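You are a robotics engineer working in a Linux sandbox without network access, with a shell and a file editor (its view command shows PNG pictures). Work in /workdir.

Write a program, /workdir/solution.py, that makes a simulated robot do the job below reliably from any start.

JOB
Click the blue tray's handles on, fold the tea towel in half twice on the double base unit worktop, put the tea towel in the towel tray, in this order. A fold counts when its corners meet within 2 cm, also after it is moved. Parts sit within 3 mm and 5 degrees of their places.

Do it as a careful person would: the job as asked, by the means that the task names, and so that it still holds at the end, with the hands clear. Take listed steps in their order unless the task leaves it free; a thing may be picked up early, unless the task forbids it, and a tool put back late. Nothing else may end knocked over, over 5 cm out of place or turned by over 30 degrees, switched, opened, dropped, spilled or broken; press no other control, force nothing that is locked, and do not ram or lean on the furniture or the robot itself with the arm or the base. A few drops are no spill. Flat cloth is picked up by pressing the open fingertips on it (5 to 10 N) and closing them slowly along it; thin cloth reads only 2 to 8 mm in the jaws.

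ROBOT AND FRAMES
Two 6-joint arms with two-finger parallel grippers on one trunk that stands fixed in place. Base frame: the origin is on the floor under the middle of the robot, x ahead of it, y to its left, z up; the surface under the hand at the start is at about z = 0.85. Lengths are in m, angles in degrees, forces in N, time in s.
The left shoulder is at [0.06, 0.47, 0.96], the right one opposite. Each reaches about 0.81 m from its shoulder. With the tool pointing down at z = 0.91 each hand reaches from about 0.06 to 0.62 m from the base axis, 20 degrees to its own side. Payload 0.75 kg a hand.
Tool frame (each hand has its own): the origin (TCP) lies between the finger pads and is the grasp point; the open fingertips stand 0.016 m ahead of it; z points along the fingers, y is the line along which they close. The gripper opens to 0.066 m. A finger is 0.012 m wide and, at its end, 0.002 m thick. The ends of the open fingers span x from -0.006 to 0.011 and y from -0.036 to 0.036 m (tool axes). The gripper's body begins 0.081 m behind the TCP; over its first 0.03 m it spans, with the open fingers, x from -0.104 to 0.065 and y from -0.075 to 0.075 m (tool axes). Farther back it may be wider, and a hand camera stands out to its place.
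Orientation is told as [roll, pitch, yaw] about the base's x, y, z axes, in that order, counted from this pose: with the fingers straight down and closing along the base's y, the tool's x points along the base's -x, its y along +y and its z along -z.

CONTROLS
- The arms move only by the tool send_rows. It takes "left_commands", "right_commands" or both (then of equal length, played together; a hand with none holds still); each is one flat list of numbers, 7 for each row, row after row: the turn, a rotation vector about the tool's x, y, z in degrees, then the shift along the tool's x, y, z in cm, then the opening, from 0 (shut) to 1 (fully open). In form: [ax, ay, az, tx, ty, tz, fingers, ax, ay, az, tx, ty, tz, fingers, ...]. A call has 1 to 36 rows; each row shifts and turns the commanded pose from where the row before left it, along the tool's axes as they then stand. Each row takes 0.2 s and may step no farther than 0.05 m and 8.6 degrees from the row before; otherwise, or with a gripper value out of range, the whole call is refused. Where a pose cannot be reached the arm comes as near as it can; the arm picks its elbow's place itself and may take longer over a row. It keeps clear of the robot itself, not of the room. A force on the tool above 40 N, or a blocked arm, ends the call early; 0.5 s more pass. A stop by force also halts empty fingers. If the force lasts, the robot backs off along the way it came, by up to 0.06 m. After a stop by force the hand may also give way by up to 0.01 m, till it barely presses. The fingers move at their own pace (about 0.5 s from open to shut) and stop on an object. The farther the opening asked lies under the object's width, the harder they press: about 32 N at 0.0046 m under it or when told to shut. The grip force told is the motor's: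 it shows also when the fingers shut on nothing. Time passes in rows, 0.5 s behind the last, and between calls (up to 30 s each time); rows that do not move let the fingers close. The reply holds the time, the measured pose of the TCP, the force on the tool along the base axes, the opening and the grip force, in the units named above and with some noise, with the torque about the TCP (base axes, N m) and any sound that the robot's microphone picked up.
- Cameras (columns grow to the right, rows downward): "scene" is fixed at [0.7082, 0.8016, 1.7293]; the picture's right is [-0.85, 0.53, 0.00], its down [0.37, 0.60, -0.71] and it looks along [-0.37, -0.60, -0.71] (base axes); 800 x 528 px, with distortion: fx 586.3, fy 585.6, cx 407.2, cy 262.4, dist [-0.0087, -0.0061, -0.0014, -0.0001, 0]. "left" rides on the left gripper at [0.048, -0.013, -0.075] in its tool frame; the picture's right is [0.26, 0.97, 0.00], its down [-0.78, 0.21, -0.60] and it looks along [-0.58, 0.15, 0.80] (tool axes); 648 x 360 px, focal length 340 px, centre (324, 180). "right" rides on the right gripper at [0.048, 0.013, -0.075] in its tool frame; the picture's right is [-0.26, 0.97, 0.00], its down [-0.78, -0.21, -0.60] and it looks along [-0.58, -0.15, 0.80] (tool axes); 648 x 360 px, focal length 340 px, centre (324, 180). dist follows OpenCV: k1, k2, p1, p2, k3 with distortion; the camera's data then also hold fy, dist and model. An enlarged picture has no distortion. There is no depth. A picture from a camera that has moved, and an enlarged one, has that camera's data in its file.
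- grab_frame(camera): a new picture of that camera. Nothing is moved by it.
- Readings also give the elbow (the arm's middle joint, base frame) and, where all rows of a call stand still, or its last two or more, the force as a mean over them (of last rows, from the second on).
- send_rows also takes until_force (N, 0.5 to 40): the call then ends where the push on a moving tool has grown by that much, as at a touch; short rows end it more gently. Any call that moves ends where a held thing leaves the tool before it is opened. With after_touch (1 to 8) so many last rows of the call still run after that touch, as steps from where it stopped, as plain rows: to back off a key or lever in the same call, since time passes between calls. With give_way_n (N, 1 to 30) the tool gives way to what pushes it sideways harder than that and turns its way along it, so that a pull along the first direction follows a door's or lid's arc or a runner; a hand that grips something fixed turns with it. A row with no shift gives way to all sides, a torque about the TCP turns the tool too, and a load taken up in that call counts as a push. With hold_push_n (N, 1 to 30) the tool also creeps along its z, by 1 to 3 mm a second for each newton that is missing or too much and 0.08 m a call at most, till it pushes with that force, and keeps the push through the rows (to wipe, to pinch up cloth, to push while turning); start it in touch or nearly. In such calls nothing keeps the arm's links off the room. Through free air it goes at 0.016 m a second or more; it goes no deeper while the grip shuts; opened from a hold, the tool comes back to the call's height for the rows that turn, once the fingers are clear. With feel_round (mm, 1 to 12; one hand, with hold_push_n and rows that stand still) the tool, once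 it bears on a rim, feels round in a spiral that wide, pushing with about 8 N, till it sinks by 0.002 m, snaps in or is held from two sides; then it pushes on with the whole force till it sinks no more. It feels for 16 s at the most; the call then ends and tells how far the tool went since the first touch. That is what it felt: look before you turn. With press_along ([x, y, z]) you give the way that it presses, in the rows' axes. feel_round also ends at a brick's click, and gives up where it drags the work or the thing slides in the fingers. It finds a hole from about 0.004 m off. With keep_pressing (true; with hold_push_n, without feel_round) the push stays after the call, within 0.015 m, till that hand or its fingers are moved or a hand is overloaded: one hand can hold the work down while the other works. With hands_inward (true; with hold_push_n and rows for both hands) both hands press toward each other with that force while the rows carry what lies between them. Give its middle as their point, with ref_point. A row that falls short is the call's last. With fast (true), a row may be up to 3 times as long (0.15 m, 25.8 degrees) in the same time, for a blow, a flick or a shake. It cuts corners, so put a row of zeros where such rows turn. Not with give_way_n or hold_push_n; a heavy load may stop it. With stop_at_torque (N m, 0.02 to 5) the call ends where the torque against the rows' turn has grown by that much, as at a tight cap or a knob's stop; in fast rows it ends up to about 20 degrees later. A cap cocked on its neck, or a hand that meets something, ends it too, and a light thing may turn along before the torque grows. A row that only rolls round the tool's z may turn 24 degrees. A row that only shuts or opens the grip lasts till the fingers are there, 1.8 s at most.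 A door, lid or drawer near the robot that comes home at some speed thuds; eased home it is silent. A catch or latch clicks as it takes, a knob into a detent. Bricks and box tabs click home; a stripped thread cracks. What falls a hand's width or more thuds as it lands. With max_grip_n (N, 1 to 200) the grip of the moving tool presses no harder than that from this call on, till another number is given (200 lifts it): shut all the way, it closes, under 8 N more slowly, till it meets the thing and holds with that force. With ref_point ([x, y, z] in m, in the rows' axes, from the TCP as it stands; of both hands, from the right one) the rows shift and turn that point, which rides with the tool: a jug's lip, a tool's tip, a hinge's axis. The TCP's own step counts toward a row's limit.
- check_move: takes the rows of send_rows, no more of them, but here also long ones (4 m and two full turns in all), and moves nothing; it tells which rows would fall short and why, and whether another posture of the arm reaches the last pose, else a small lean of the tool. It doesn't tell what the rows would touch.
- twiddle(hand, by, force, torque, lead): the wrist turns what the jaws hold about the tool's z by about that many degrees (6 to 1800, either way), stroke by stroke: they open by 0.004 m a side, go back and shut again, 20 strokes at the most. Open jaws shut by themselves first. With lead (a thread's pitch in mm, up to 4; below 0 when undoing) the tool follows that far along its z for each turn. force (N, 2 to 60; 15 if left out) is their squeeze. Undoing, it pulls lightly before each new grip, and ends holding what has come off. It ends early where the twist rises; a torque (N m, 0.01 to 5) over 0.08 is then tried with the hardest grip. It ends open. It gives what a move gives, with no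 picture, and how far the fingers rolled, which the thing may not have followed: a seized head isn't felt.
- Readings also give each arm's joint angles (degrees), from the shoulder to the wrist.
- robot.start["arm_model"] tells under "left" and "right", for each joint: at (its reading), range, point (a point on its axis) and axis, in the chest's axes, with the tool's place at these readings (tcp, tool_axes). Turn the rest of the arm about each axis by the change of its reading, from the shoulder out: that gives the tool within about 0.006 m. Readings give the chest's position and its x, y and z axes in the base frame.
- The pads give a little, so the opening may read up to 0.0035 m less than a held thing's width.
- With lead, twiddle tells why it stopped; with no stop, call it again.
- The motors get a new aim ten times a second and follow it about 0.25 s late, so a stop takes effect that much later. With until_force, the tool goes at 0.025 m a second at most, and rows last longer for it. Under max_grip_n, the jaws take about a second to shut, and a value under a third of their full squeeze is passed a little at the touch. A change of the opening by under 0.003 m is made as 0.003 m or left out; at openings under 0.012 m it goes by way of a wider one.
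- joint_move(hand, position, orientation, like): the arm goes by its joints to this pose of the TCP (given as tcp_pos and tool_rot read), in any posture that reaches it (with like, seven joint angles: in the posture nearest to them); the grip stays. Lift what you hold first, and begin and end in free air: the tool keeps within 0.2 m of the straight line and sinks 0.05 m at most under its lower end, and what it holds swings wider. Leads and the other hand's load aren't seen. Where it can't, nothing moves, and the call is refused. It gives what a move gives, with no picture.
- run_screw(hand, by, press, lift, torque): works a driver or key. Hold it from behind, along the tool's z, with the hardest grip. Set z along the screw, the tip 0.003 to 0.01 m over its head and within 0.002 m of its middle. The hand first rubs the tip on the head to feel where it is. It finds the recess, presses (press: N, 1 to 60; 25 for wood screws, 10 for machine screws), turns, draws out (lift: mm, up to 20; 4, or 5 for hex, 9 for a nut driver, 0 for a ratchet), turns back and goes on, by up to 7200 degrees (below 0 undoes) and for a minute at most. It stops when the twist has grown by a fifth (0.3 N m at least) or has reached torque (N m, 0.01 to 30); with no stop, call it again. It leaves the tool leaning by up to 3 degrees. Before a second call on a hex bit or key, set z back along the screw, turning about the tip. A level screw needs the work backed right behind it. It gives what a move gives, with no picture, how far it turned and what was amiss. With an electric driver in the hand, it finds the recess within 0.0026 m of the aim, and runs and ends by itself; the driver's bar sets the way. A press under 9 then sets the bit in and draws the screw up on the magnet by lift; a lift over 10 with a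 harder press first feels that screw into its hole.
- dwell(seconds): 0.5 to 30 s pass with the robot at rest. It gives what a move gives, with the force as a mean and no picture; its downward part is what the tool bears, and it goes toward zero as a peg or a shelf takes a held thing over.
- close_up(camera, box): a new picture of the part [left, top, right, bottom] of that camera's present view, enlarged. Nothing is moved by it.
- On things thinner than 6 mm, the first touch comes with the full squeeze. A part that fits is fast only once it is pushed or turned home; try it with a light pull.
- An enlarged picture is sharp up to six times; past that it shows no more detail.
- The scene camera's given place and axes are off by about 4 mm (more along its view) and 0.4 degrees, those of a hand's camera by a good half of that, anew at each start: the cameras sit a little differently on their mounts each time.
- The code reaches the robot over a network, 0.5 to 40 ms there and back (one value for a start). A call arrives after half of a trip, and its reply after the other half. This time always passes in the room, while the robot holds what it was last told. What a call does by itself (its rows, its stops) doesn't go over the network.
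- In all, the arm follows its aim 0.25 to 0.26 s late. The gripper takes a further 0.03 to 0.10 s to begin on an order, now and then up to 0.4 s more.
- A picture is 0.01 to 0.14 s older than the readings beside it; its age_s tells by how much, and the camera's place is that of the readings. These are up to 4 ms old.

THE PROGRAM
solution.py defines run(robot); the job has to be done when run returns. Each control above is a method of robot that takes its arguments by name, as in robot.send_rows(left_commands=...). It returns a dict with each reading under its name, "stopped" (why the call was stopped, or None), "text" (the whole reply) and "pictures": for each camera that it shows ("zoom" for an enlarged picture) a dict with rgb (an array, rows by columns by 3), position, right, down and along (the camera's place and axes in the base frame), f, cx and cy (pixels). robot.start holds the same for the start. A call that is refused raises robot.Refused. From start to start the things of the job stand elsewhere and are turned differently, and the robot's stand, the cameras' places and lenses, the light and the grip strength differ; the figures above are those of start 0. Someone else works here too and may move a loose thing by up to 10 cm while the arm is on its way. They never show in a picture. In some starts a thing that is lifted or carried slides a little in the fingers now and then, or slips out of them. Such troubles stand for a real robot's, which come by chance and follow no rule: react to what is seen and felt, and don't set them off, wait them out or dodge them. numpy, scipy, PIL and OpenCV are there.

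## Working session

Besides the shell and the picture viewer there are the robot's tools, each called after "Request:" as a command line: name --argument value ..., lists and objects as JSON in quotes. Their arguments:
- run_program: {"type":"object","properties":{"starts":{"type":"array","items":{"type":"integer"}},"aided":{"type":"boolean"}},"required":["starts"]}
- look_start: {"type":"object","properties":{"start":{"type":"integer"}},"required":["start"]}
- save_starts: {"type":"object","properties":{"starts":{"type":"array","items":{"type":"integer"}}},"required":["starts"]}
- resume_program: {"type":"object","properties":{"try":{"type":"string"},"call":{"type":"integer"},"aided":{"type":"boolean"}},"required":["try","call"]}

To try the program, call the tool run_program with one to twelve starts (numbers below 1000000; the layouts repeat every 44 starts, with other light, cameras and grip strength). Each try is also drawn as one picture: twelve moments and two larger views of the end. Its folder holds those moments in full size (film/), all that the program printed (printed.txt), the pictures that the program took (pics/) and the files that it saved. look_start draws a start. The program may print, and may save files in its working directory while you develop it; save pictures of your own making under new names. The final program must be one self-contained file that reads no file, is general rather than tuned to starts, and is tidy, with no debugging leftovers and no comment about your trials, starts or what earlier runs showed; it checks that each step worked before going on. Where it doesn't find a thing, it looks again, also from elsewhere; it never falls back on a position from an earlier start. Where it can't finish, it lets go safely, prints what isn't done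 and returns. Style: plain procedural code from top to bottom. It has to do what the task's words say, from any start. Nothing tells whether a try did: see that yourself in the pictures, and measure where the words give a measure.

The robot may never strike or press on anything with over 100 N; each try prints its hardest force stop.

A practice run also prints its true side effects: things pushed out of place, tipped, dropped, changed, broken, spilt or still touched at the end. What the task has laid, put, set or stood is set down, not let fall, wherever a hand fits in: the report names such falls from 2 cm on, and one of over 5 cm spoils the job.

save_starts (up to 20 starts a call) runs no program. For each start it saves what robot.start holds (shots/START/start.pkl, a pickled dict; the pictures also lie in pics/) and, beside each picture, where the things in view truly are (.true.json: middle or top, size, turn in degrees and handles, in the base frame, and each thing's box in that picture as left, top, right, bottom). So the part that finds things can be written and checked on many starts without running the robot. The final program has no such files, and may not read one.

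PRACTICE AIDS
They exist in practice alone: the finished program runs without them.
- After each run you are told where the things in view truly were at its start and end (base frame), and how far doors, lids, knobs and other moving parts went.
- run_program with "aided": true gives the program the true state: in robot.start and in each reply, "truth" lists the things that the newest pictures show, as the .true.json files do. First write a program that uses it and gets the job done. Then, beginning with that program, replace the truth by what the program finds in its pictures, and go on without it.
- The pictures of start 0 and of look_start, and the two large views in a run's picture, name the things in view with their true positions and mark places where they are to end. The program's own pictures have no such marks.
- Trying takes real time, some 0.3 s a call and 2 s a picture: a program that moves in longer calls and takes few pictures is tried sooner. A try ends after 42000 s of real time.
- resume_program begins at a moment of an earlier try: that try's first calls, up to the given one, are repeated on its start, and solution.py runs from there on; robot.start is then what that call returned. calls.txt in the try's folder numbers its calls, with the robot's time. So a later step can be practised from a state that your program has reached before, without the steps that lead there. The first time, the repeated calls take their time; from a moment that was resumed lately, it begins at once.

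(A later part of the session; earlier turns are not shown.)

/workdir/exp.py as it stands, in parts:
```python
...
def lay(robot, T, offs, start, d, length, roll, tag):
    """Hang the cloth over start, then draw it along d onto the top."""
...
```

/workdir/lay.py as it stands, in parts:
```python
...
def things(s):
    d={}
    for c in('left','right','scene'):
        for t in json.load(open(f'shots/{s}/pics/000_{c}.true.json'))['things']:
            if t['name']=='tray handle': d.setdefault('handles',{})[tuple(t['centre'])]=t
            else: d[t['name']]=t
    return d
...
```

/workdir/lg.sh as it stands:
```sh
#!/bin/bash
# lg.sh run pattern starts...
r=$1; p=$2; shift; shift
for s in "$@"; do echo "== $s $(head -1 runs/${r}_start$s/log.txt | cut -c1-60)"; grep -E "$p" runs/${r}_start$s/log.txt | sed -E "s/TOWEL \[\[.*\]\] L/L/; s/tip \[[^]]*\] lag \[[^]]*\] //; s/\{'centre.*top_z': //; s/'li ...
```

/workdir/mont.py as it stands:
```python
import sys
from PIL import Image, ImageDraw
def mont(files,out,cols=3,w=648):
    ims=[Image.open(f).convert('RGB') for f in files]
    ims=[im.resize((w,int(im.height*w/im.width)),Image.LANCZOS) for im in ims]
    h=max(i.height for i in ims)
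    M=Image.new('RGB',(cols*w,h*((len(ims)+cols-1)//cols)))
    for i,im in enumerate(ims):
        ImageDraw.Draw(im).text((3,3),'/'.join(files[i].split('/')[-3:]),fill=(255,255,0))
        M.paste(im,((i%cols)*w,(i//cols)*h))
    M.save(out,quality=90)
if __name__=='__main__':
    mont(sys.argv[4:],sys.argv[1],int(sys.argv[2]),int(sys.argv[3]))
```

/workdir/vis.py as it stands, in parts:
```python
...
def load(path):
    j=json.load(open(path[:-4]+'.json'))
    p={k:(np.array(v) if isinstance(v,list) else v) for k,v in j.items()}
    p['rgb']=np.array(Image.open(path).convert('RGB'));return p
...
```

```bash
cd /workdir; W=170 ./lg.sh 015 "RES" 0 47 95 143 190 253 290 348 | sed -E 's/^[0-9.]+ //; s/np.float64//g'; python3 mont.py v/a.jpg 6 320 $(for s in 0 47 95 190 253; do ls runs/015_start$s/pics/*zoom.png | sed -n '3p;5p;8p;10p;12p;14p'; done)
```

```text
== 0 0.0 35 44 0.0 C
RES press err {'left': (-1.5), 'right': (4.0)} drawn [ 28.  25. -31. -19.]
RES fold1 L [-7. 23.  0.] R [-24.  21.  -2.]
RES press err -1.3 drawn [-15.  14.  16. -15.]
RES fold2 [[-19, -5, 0], [13, 7, -1], [22, -19, 1], [-16, 16, -1]] max 51
RES moved [[-21, 0, 0], [10, 0, 0], [21, -23, 0], [-11, 23, 0]] max 56
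== 47 0.0 35 44 0.025 E
RES press err {'left': (0.1), 'right': (-1.3)} drawn [  6.  38. -17. -23.]
RES fold1 L [ 6. -2. -1.] R [-87.  27.  -2.]
RES press err -0.8 drawn [-19.  14.  16. -23.]
RES fold2 [[14, 46, -1], [-20, -24, -1], [35, -33, 2], [-29, 11, 0]] max 81
RES moved [[13, 39, -1], [-23, -23, -1], [28, -33, 1], [-18, 18, 1]] max 73
== 95 0.0 35 44 0.0 E
RES press err {'left': (0.8), 'right': (4.2)} drawn [ 31.  -1.  -1. -55.]
RES fold1 L [26. 87.  1.] R [-282.   -6.    2.]
RES press err 1.2 drawn [ -9.  24.  -2. -10.]
RES fold2 [[2, -9, 0], [-82, 26, -3], [77, -60, -3], [3, 42, 6]] max 181
RES moved [[23, -12, 3], [-14, 13, -4], [-37, -41, -3], [28, 41, 5]] max 104
== 143 0.0 35 44 0.025 C
RES press err {'left': (0.1), 'right': (-1.1)} drawn [-18.  39. -17. -17.]
RES fold1 L [-289.   -3.    4.] R [-6. 81. -4.]
   RESYNC left None [-0.0154 -0.0017  0.0452] 4.4 left hand out of reach, approached as far as the arm can: row 3 (row 3: joint 2 at its end (1 is at the shoulder); 
   RESYNC left None [-0.0119 -0.0015  0.04  ] 3.6 left hand out of reach, approached as far as the arm can: row 3 (row 3: joint 2 at its end (1 is at the shoulder); 
RES press err 2.7 drawn [-19. -14. -17.   2.]
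   RESYNC left None [ 0.0212 -0.0911  0.0706] 12.8 left hand out of reach, approached as far as the arm can: row 9 (row 9: joint 6 at its end (1 is at the shoulder);
RES fold2 [[-146, 129, 2], [8, -82, -2], [-3, -166, 2], [142, 120, -2]] max 328
RES moved [[-22, -42, 18], [-73, -49, -8], [6, -13, -8], [89, 104, -2]] max 223
== 190 0.0 0 44 0.0 C
RES press err {'left': (-1.8), 'right': (0.6)} drawn [ 26.  19. -18. -16.]
RES fold1 L [-72.  -1.   3.] R [-24.  29.  -3.]
RES press err 0.1 drawn [-0.  3. 10. -6.]
RES fold2 [[-18, -15, 2], [-11, 7, -3], [1, -13, 0], [28, 21, 1]] max 59
RES moved [[24, -28, -3], [16, -5, 1], [23, -23, 5], [-63, 56, -3]] max 121
== 253 0.0 0 44 0.025 E
RES press err {'left': (-1.7), 'right': (-0.8)} drawn [ 22.  21. -13. -30.]
RES fold1 L [-5. 13.  0.] R [-19.   9.  -1.]
RES press err -0.0 drawn [-18.  18.  20. -17.]
RES fold2 [[3, -15, -1], [-21, -1, -1], [3, -9, 2], [15, 24, 2]] max 44
   RESYNC right None [ 0.0152 -0.0045  0.0346] 19.1 right hand out of reach, approached as far as the arm can: row 7 (row 7: joint 2 at its end (1 is at the shoulder
   RESYNC right None [ 0.0123 -0.0042  0.044 ] 17.4 right hand out of reach, approached as far as the arm can: row 1 (row 1: joint 2 at its end (1 is at the shoulder
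   RESYNC right None [ 0.0105 -0.0033  0.0372] 8.8 right hand out of reach, approached as far as the arm can: row 2 (row 2: joint 2 at its end (1 is at the shoulder)
   RESYNC right None [-0.0034 -0.0044 -0.0439] 8.6 right hand out of reach, approached as far as the arm can: row 1 (row 1: joint 2 at its end (1 is at the shoulder)
   RESYNC right None [-0.0338 -0.0127 -0.0233] 9.4 right hand out of reach, approached as far as the arm can: row 1 (row 1: joint 2 at its end (1 is at the shoulder)
   RESYNC right None [-0.032  -0.0095  0.0044] 9.9 right hand out of reach, approached as far as the arm can: row 1 (row 1: joint 2 at its end (1 is at the shoulder)
   RESYNC right None [-0.0043  0.0076  0.0644] 6.4 right hand out of reach, approached as far as the arm can: row 15 (row 15: joint 2, 6 at its end (1 is at the shou
   RESYNC right None [ 0.0146  0.0578 -0.0422] 0.4 right hand out of reach, approached as far as the arm can: row 1 (row 1: joint 6 at its end (1 is at the shoulder)
   RESYNC left None [-0.0006  0.0017 -0.0004] 0.4 right hand out of reach, approached as far as the arm can: row 1 (row 1: joint 6 at its end (1 is at the shoulder);
   RESYNC right None [ 0.2876  0.2779 -0.1375] 118.3 right hand out of reach, approached as far as the arm can: row 1 (row 1: joint 6 at its end (1 is at the shoulde
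RES moved [[3, -15, -1], [-21, -1, -1], [3, -9, 2], [15, 24, 2]] max 44
== 290 0.0 35 56 0.0 K
   RESYNC left None [0.0338 0.0425 0.0065] 5.7 
   RESYNC left stopped in row 5 (left hand): the arm was blocked (hand on the other arm); the commanded pose is now the measured one [0.0238 0.0253 0.003 ] 5.7 stops
   RESYNC right stopped in row 5 (left hand): the arm was blocked (hand on the other arm); the commanded pose is now the measured one [ 0.0278 -0.023   0.0208] 2.7 s
RES press err {'left': (2.4), 'right': (8.4)} drawn [ 40.  -1.  -1. -35.]
   RESYNC left None [ 0.0171  0.023  -0.0053] 4.1 stops so far: 1
   RESYNC left None [-0.0113 -0.012  -0.0005] 4.3 stops so far: 1
RES fold1 L [-83.  64.  -8.] R [-279.   43.    1.]
RES press err 1.8 drawn [  0.  34. -14.   0.]
RES fold2 [[-17, -1, 0], [14, 74, 0], [30, -144, 1], [-28, 71, 0]] max 223
RES moved [[6, 5, 38], [18, 25, 47], [-7, -17, -35], [-17, -13, -49]] max 109
== 348 0.0 35 56 0.025 K
RES press err {'left': (-0.3), 'right': (-0.5)} drawn [ 23.  21. -21. -24.]
RES fold1 L [-8. 18.  0.] R [-10.  12.   0.]
RES press err 1.0 drawn [-28.  17.  18. -28.]
RES fold2 [[19, -2, 0], [-25, -21, -2], [-2, -29, -2], [8, 52, 5]] max 82
RES moved [[23, -4, 2], [-28, -21, -4], [-7, -29, -2], [12, 54, 5]] max 85
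```

View /workdir/v/a.jpg

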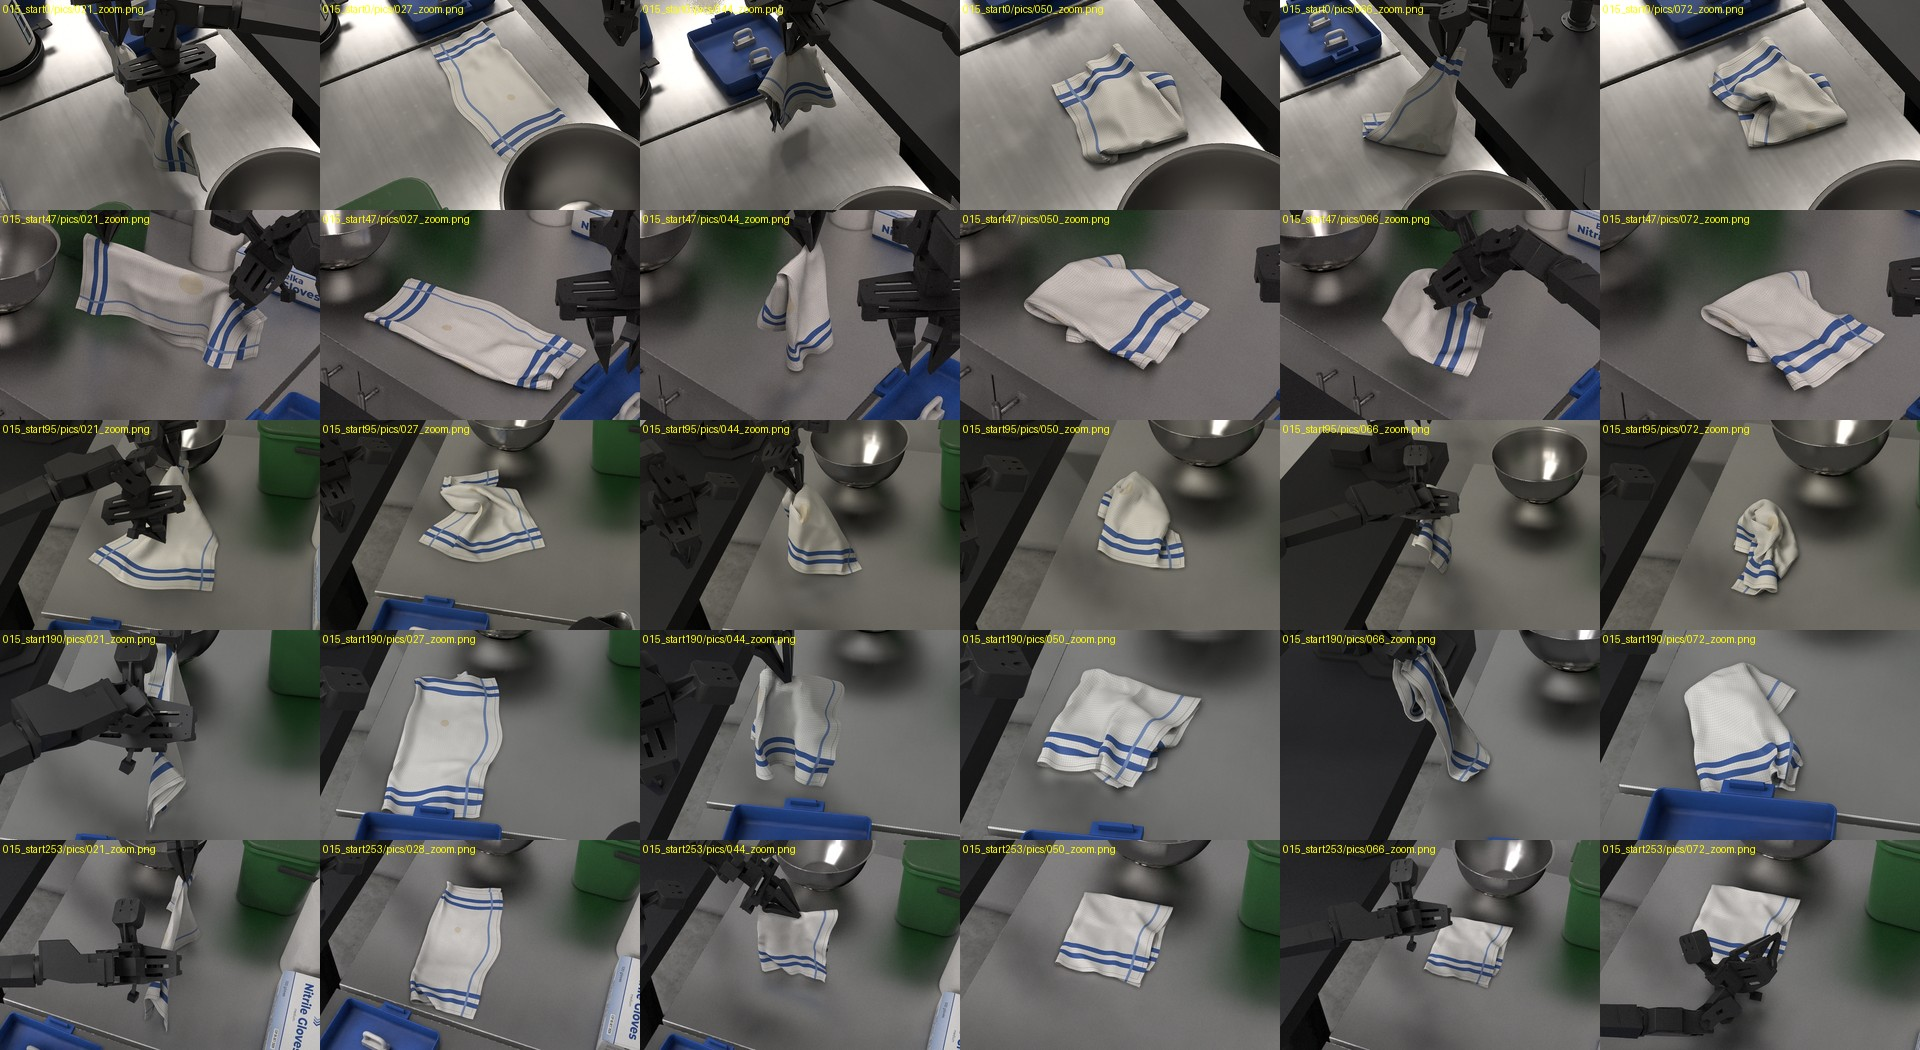

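```bash
cd /workdir && cat rect.py; python3 - <<'E'
import numpy as np,json,cv2,lay,pickle
out=[]
cams=[]
for s in range(44):
    st=pickle.load(open(f'shots/{s}/start.pkl','rb'));p=st['pictures']['scene'];cams.append(np.round(p['position'],2))
print(' '.join(str(tuple(map(float,c))).replace(' ','') for c in cams))
for s in (0,3,11,20,27,33):
    st=pickle.load(open(f'shots/{s}/start.pkl','rb'));p=st['pictures']['scene']
    c=np.array(lay.things(s)['tea towel']['own_corners']);m=c.mean(0);u=c[0]-c[1];u[2]=0;u/=np.linalg.norm(u);n=np.cross(u,[0,0,1])
    a,b=np.meshgrid(np.arange(-220,220)/1000*1.0,np.arange(-190,190)/1000)
    P=np.r_[m[:2],0.852]-a[...,None]*u-b[...,None]*n
    d=P-np.array(p['position']);z=d@p['along']
    im=cv2.remap(np.array(p['rgb']),(p['cx']+p['f']*(d@p['right'])/z).astype('f4'),(p['cy']+p['f']*(d@p['down'])/z).astype('f4'),cv2.INTER_CUBIC)
    out.append(im)
cv2.imwrite('v/a.jpg',np.vstack([np.hstack(out[:3]),np.hstack(out[3:])])[...,::-1])
E
```

```text
import sys,numpy as np,cv2
from vis import *
def rectify(pic,x0,x1,y0,y1,res,z=0.852):
    X,Y=np.meshgrid(np.arange(x1,x0,-res),np.arange(y1,y0,-res),indexing='ij')
    P=np.stack([X,Y,0*X+z],-1);uv=pix(pic,app(np.linalg.inv(camT(pic)),P)).astype(np.float32)
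    return cv2.remap(pic['rgb'],uv[...,0],uv[...,1],cv2.INTER_CUBIC)
if __name__=='__main__':
    Image.fromarray(rectify(load(sys.argv[1]),0.26,0.66,-0.13,0.34,0.0005)).save('v/a.png')
(0.71,0.8,1.73) (0.57,0.77,1.79) (0.83,0.65,1.87) (0.79,0.73,1.77) (0.09,-0.73,2.07) (0.68,0.83,1.71) (0.52,-0.6,1.79) (0.68,0.67,1.78) (-0.16,-0.46,1.6) (0.7,0.74,1.79) (0.71,0.71,1.81) (-0.13,-0.4,1.7) (0.02,-0.63,2.13) (0.5,0.62,1.88) (0.68,-0.57,1.79) (-0.31,-0.36,1.56) (0.56,-1.12,1.84) (0.71,-0.95,1.96) (0.72,-1.01,1.86) (0.71,0.76,1.79) (0.74,-0.55,1.82) (0.82,0.65,1.79) (0.7,-1.11,1.85) (0.81,0.68,1.85) (0.47,-0.58,1.81) (0.6,-0.74,1.62) (0.5,-0.72,1.73) (-0.26,-0.39,1.55) (0.81,-0.73,1.6) (-0.13,-0.33,1.79) (0.67,0.77,1.77) (-0.33,-0.33,1.54) (0.68,-0.88,1.56) (0.61,-0.82,2.16) (0.51,0.73,1.83) (0.71,-1.05,1.76) (0.52,-0.8,1.59) (0.76,0.77,1.74) (0.42,-0.81,1.56) (0.76,-0.68,1.73) (0.83,-0.61,1.85) (0.67,-0.84,1.63) (0.56,-1.1,1.86) (0.84,0.61,1.84)
```

View /workdir/v/a.jpg

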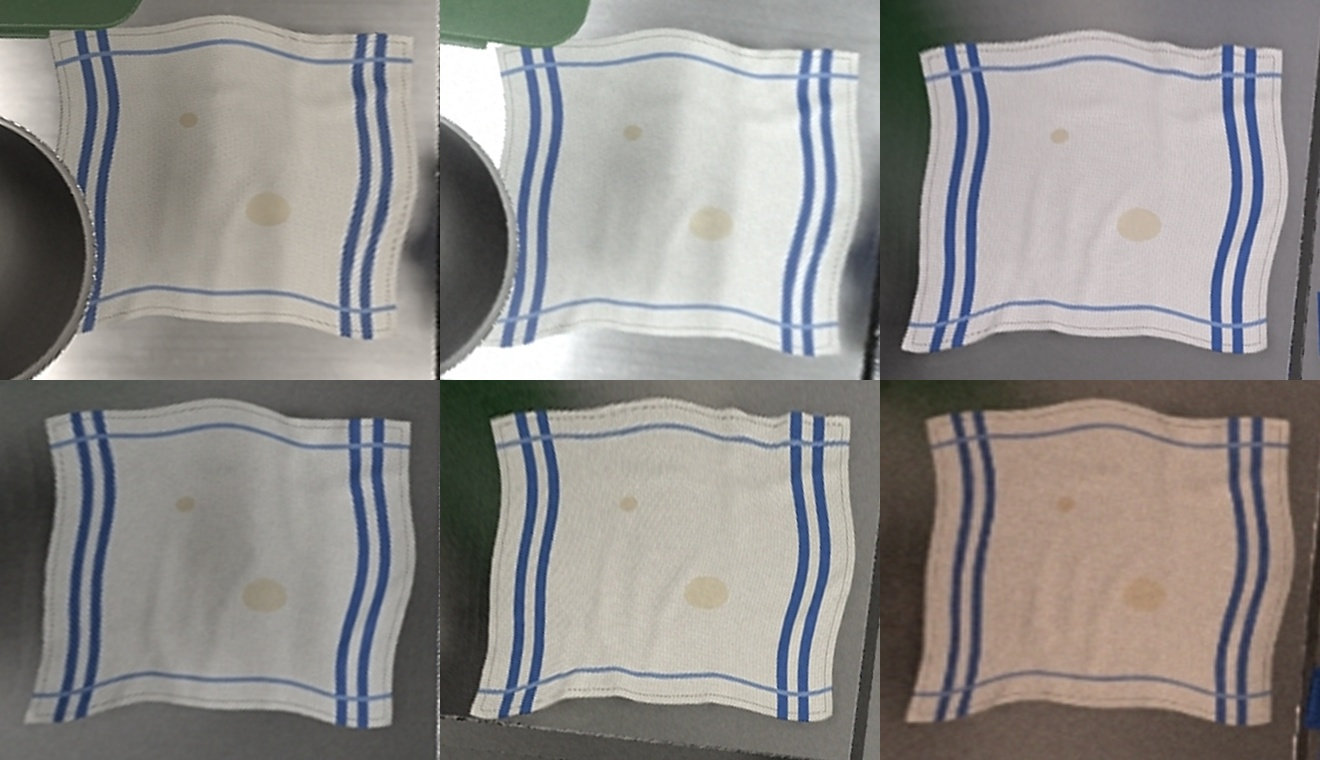

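```bash
cd /workdir; ls; ls runs | tail -30; cat lib1.py; cat exph.py
```

```text
cal1.py
cal2.py
dry.py
exp.py
exp2.py
exph.py
lay.py
lg.sh
lib0.py
lib1.py
mont.py
pics
rect.py
runs
shots
solution.py
start0
stiff.py
summ.py
v
vis.py
012_start44
012_start88
013_start0
013_start132
013_start176
013_start220
013_start264
013_start308
013_start44
013_start88
014_start0
014_start132
014_start176
014_start220
014_start264
014_start308
014_start352
014_start396
014_start44
014_start440
014_start484
014_start88
015_start0
015_start143
015_start190
015_start253
015_start290
015_start348
015_start47
015_start95
import numpy as np
from scipy.spatial.transform import Rotation as Rot

HANDS = ('left', 'right')
TOP = 0.85
UP = np.array([0., 0., 1.])
DOWN = np.diag([-1., 1., -1.])
TIP = np.array([0.005, 0., 0.016])
JAW = 0.066
SHOULDER = {'left': np.array([0.06, 0.47, 0.96]), 'right': np.array([0.06, -0.47, 0.96])}
REACH = 0.578
STIFF = np.array([200., 330., 250., 60., 80., 20.])
aim, opening, state = {}, {}, {}


def turn(axis, degrees):
    return Rot.from_rotvec(np.asarray(axis, float) * np.radians(degrees)).as_matrix()


def angle(A, B):
    return np.degrees(Rot.from_matrix(A.T @ B).magnitude())


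def lean(yaw, tilt):
    return turn(UP, yaw) @ turn([0, 1, 0], -tilt) @ DOWN


def rolled(R, degrees):
    axis = np.cross(R[:, 1], UP)
    return turn(axis / np.linalg.norm(axis), degrees) @ R


def pose(hand):
    R = Rot.from_euler('xyz', state[hand + '_tool_rot'], degrees=True).as_matrix() @ DOWN
    return np.array(state[hand + '_tcp_pos']), R


def tip(hand):
    p, R = pose(hand)
    return p + R @ TIP


def at_tip(point, R):
    return np.asarray(point, float) - R @ TIP, R


def stretch(hand, point, R):
    """How far the wrist is from its shoulder with the fingertips at this point."""
    return np.linalg.norm(point - 0.216 * R[:, 2] - SHOULDER[hand])


def reaching(hand, point, R):
    """The pose with the fingertips at the point, leaning outward as far as the arm's length asks."""
    axis = unit(np.cross(point - SHOULDER[hand], UP))
    for degrees in range(60):
        leaning = turn(axis, degrees) @ R
        if stretch(hand, point, leaning) < REACH:
            break
    return at_tip(point, leaning)


def upright(hand, point, yaw, least):
    """The axes with level jaws and the least tilt that reaches the point."""
    return next((lean(yaw, t) for t in range(least, 50) if stretch(hand, point + 0.03 * UP, lean(yaw, t)) < REACH), lean(yaw, 50))


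def begin(robot):
    state.update(robot.start)
    for hand in HANDS:
        aim[hand] = pose(hand)
        opening[hand] = min(1., state[hand + '_grip_width'] / JAW + 0.01)


def forward(hand, q):
    model = state['arm_model'][hand]
    R, t, joints = np.eye(3), np.zeros(3), []
    for a, p, q0, qi in zip(np.array(model['axis']), np.array(model['point']), model['at'], q):
        if a.any():
            a = a / np.linalg.norm(a)
            joints.append((R @ a, R @ p + t))
            Ri = turn(a, qi - q0)
            t, R = t + R @ (p - Ri @ p), R @ Ri
    P = R @ model['tcp'] + t
    J = np.array([np.r_[np.cross(a, P - p), a] for a, p in joints]).T
    return P + state['chest position'], R @ np.array(model['tool_axes']).T, J


def inverse(hand, p, R, q=None):
    q = np.array(state[hand + '_joint angles'] if q is None else q, float)
    limits = np.array(state['arm_model'][hand]['range'])
    for _ in range(60):
        P, Rq, J = forward(hand, q)
        e = np.r_[p - P, 0.2 * Rot.from_matrix(R @ Rq.T).as_rotvec()]
        if np.linalg.norm(e) < 2e-4:
            return q
        J[3:] *= 0.2
        dq = np.linalg.solve(J.T @ J + 1e-4 * np.eye(6), J.T @ e)
        q[[0, 1, 3, 4, 5, 6]] += np.degrees(dq * min(1, 0.3 / np.abs(dq).max()))
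        q = np.clip(q, limits[:, 0], limits[:, 1])
    return None


def pressed(hand, p, R, force):
    """The aim that makes the soft arm press straight down with this force at this pose."""
    J = forward(hand, state[hand + '_joint angles'])[2]
    give = (J / STIFF) @ J.T @ [0, 0, -force, 0, 0, 0]
    return p + give[:3], Rot.from_rotvec(give[3:]).as_matrix() @ R


def play(robot, paths, **options):
    """paths: for each hand one (place, axes, opening) a row."""
    count = max(len(path) for path in paths.values())
    for first in range(0, count, 36):
        rows = {}
        for hand, path in paths.items():
            rows[hand + '_commands'] = flat = []
            for i in range(first, min(count, first + 36)):
                p, R, g = path[min(i, len(path) - 1)]
                p0, R0 = aim[hand]
                flat += [float(v) for v in np.r_[Rot.from_matrix(R0.T @ R).as_rotvec(degrees=True), R0.T @ (p - p0) * 100, g]]
                aim[hand], opening[hand] = (np.array(p), R), g
        state.update(robot.send_rows(**rows, **options))
        short = 'out of reach' in state['text']
        for hand in paths:
            p, R = pose(hand)
            if short or state['stopped'] or np.linalg.norm(p - aim[hand][0]) > 0.035 or angle(R, aim[hand][1]) > 4:
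                log('   RESYNC', hand, state['stopped'], np.round(p - aim[hand][0], 4), round(angle(R, aim[hand][1]), 1), extra())
                aim[hand] = p, R
        if state['stopped']:
            return False
    return True


def between(start, end, count):
    (p0, R0, g0), (p1, R1, g1) = start, end
    spin = Rot.from_matrix(R0.T @ R1).as_rotvec()
    return [(p0 + (p1 - p0) * s, R0 @ Rot.from_rotvec(spin * s).as_matrix(), g0 + (g1 - g0) * s) for s in np.arange(1, count + 1) / count]


def move(robot, *legs, step=0.04, rest=0, **options):
    """Each leg gives, by hand, (place, axes) or (place, axes, opening); the hands go together."""
    hands = [hand for hand in HANDS if any(hand in leg for leg in legs)]
    paths = {hand: [(*aim[hand], opening[hand])] for hand in hands}
    for leg in legs:
        ends = {hand: (*leg[hand], paths[hand][-1][2])[:3] if hand in leg else paths[hand][-1] for hand in hands}
        count = max(max(np.linalg.norm(ends[h][0] - paths[h][-1][0]) / step, angle(ends[h][1], paths[h][-1][1]) / 7.5, 1) for h in hands)
        for hand in hands:
            paths[hand] += between(paths[hand][-1], ends[hand], int(np.ceil(count - 1e-6)))
    return play(robot, {hand: path[1:] + path[-1:] * rest for hand, path in paths.items()}, **options)


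# ---- dev helpers
import os, re, pickle
LOGF = []
def log(*a):
    if not LOGF: LOGF.append(open('log.txt', 'w'))
    np.set_printoptions(precision=4, suppress=True, linewidth=200)
    print('%.1f' % state.get('time', 0), *a, file=LOGF[0], flush=True)
def extra(): return ' | '.join(l for l in state['text'].split('\n') if not l.startswith(('left_', 'right_', 'left joints', 'right joints', 'chest', 'time')))
def show(tag, hands=HANDS):
    for h in hands:
        log(tag, h, 'tip', tip(h), 'lag', np.round((aim[h][0] - pose(h)[0]) * 1000, 1), 'roll', round(np.degrees(np.arcsin(pose(h)[1][2, 1])), 2), 'F', state[h + '_contact_force'], 'T', state[h + '_ft_torque'], 'w', state[h + '_grip_width'], state[h + '_grip_force'], extra())
def variant(): return int(re.search(r'start(\d+)', os.getcwd()).group(1)) // 44
def truth(name): return [t for t in state['truth'] if t['name'] == name]
def proj(pic, P):
    d = np.asarray(P, float) - pic['position']; z = d @ pic['along']
    return np.stack([pic['cx'] + pic['f'] * (d @ pic['right']) / z, pic['cy'] + pic['f'] * (d @ pic['down']) / z], -1)
def snap(robot, tag, P, w=330):
    u, v = proj(robot.start['pictures']['scene'], P)
    u = np.clip(u, w / 2, 800 - w / 2); v = np.clip(v, w * .33, 528 - w * .33)
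    r = robot.close_up(camera='scene', box=[int(x) for x in (u - w / 2, v - w * .33, u + w / 2, v + w * .33)])
    state['truth'] = r['truth']
    t = truth('tea towel')
    if not t: log(tag, 'no towel'); return None
    c = np.array(t[0]['own_corners'])
    log(tag, 'TOWEL', c.tolist(), 'L', (c[3] - c[0]) * 1000, 'R', (c[2] - c[1]) * 1000, 'max %.0f' % (1000 * np.linalg.norm(c[:, None] - c, axis=2).max()), {k: v for k, v in t[0].items() if k not in ('name', 'corners', 'own_corners', 'box')})
    return c

def unit(v):
    v = v * [1, 1, 0]
    return v / np.linalg.norm(v)


def flat(p): return np.r_[p[:2], TOP]


def heading(v): return np.degrees(np.arctan2(v[1], v[0]))


def park(robot):
    move(robot, {'left': at_tip([0.25, 0.28, 1.08], lean(-40, 0)), 'right': at_tip([0.28, -0.22, 1.05], lean(40, 0))})


def level(robot, spots):
    hands = list(spots)
    move(robot, {h: (*at_tip(P + 0.04 * UP, rolled(R, 5)), 1.) for h, (P, R) in spots.items()}, {h: at_tip(P + 0.028 * UP, rolled(R, 5)) for h, (P, R) in spots.items()}, {h: at_tip(P + 0.016 * UP, rolled(R, 5)) for h, (P, R) in spots.items()})
    lag = {h: (aim[h][0] - pose(h)[0]) for h in hands}
    z, rl = {h: [] for h in hands}, {h: [] for h in hands}
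    for a in (5, -5):
        move(robot, {h: pressed(h, *at_tip(P + 0.004 * UP + lag[h], rolled(R, a)), 4) for h, (P, R) in spots.items()}, step=0.012)
        for h in hands:
            z[h].append(tip(h)[2]); rl[h].append(pose(h)[1][2, 1])
    out = {}
    for h, (P, R) in spots.items():
        s = (rl[h][0] + rl[h][1]) / 2 - (z[h][0] - z[h][1]) / (2 * 0.034)
        z0 = z[h][0] - 0.034 * (rl[h][0] - s)
        out[h] = np.degrees(s), z0
        log('LEVEL', h, 'roll %.2f z0 %.4f' % out[h])
    move(robot, {h: (at_tip(tip(h) + 0.03 * UP, R)[0], R) for h, (P, R) in spots.items()})
    return out


def pinch(robot, spots, lev, width, inward, force=7):
    g = width / JAW; hands = list(spots)
    T = {h: (np.r_[P[:2], lev[h][1]], rolled(R, lev[h][0])) for h, (P, R) in spots.items()}
    move(robot, {h: at_tip(P + 0.035 * UP, R) for h, (P, R) in T.items()}, {h: (*at_tip(P + 0.034 * UP, R), g) for h, (P, R) in T.items()}, {h: at_tip(P + 0.022 * UP, R) for h, (P, R) in T.items()}, {h: at_tip(P + 0.010 * UP, R) for h, (P, R) in T.items()})
    lag = {h: (aim[h][0] - pose(h)[0], aim[h][1] @ pose(h)[1].T) for h in hands}
    move(robot, {h: pressed(h, at_tip(P, R)[0] + lag[h][0], lag[h][1] @ R, force) for h, (P, R) in T.items()}, step=0.012)
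    show('press', hands)
    at = {h: tip(h) for h in hands}
    for h in hands: robot.grab_frame(camera=h)
    play(robot, {h: [(aim[h][0] + inward[h] * width / 2 * s, aim[h][1], x) for s, x in ((0.3, g), (0.65, 0.), (1, 0.), (1, 0.), (1, 0.))] for h in hands}, max_grip_n=20)
    show('shut', hands)
    return T, at
```

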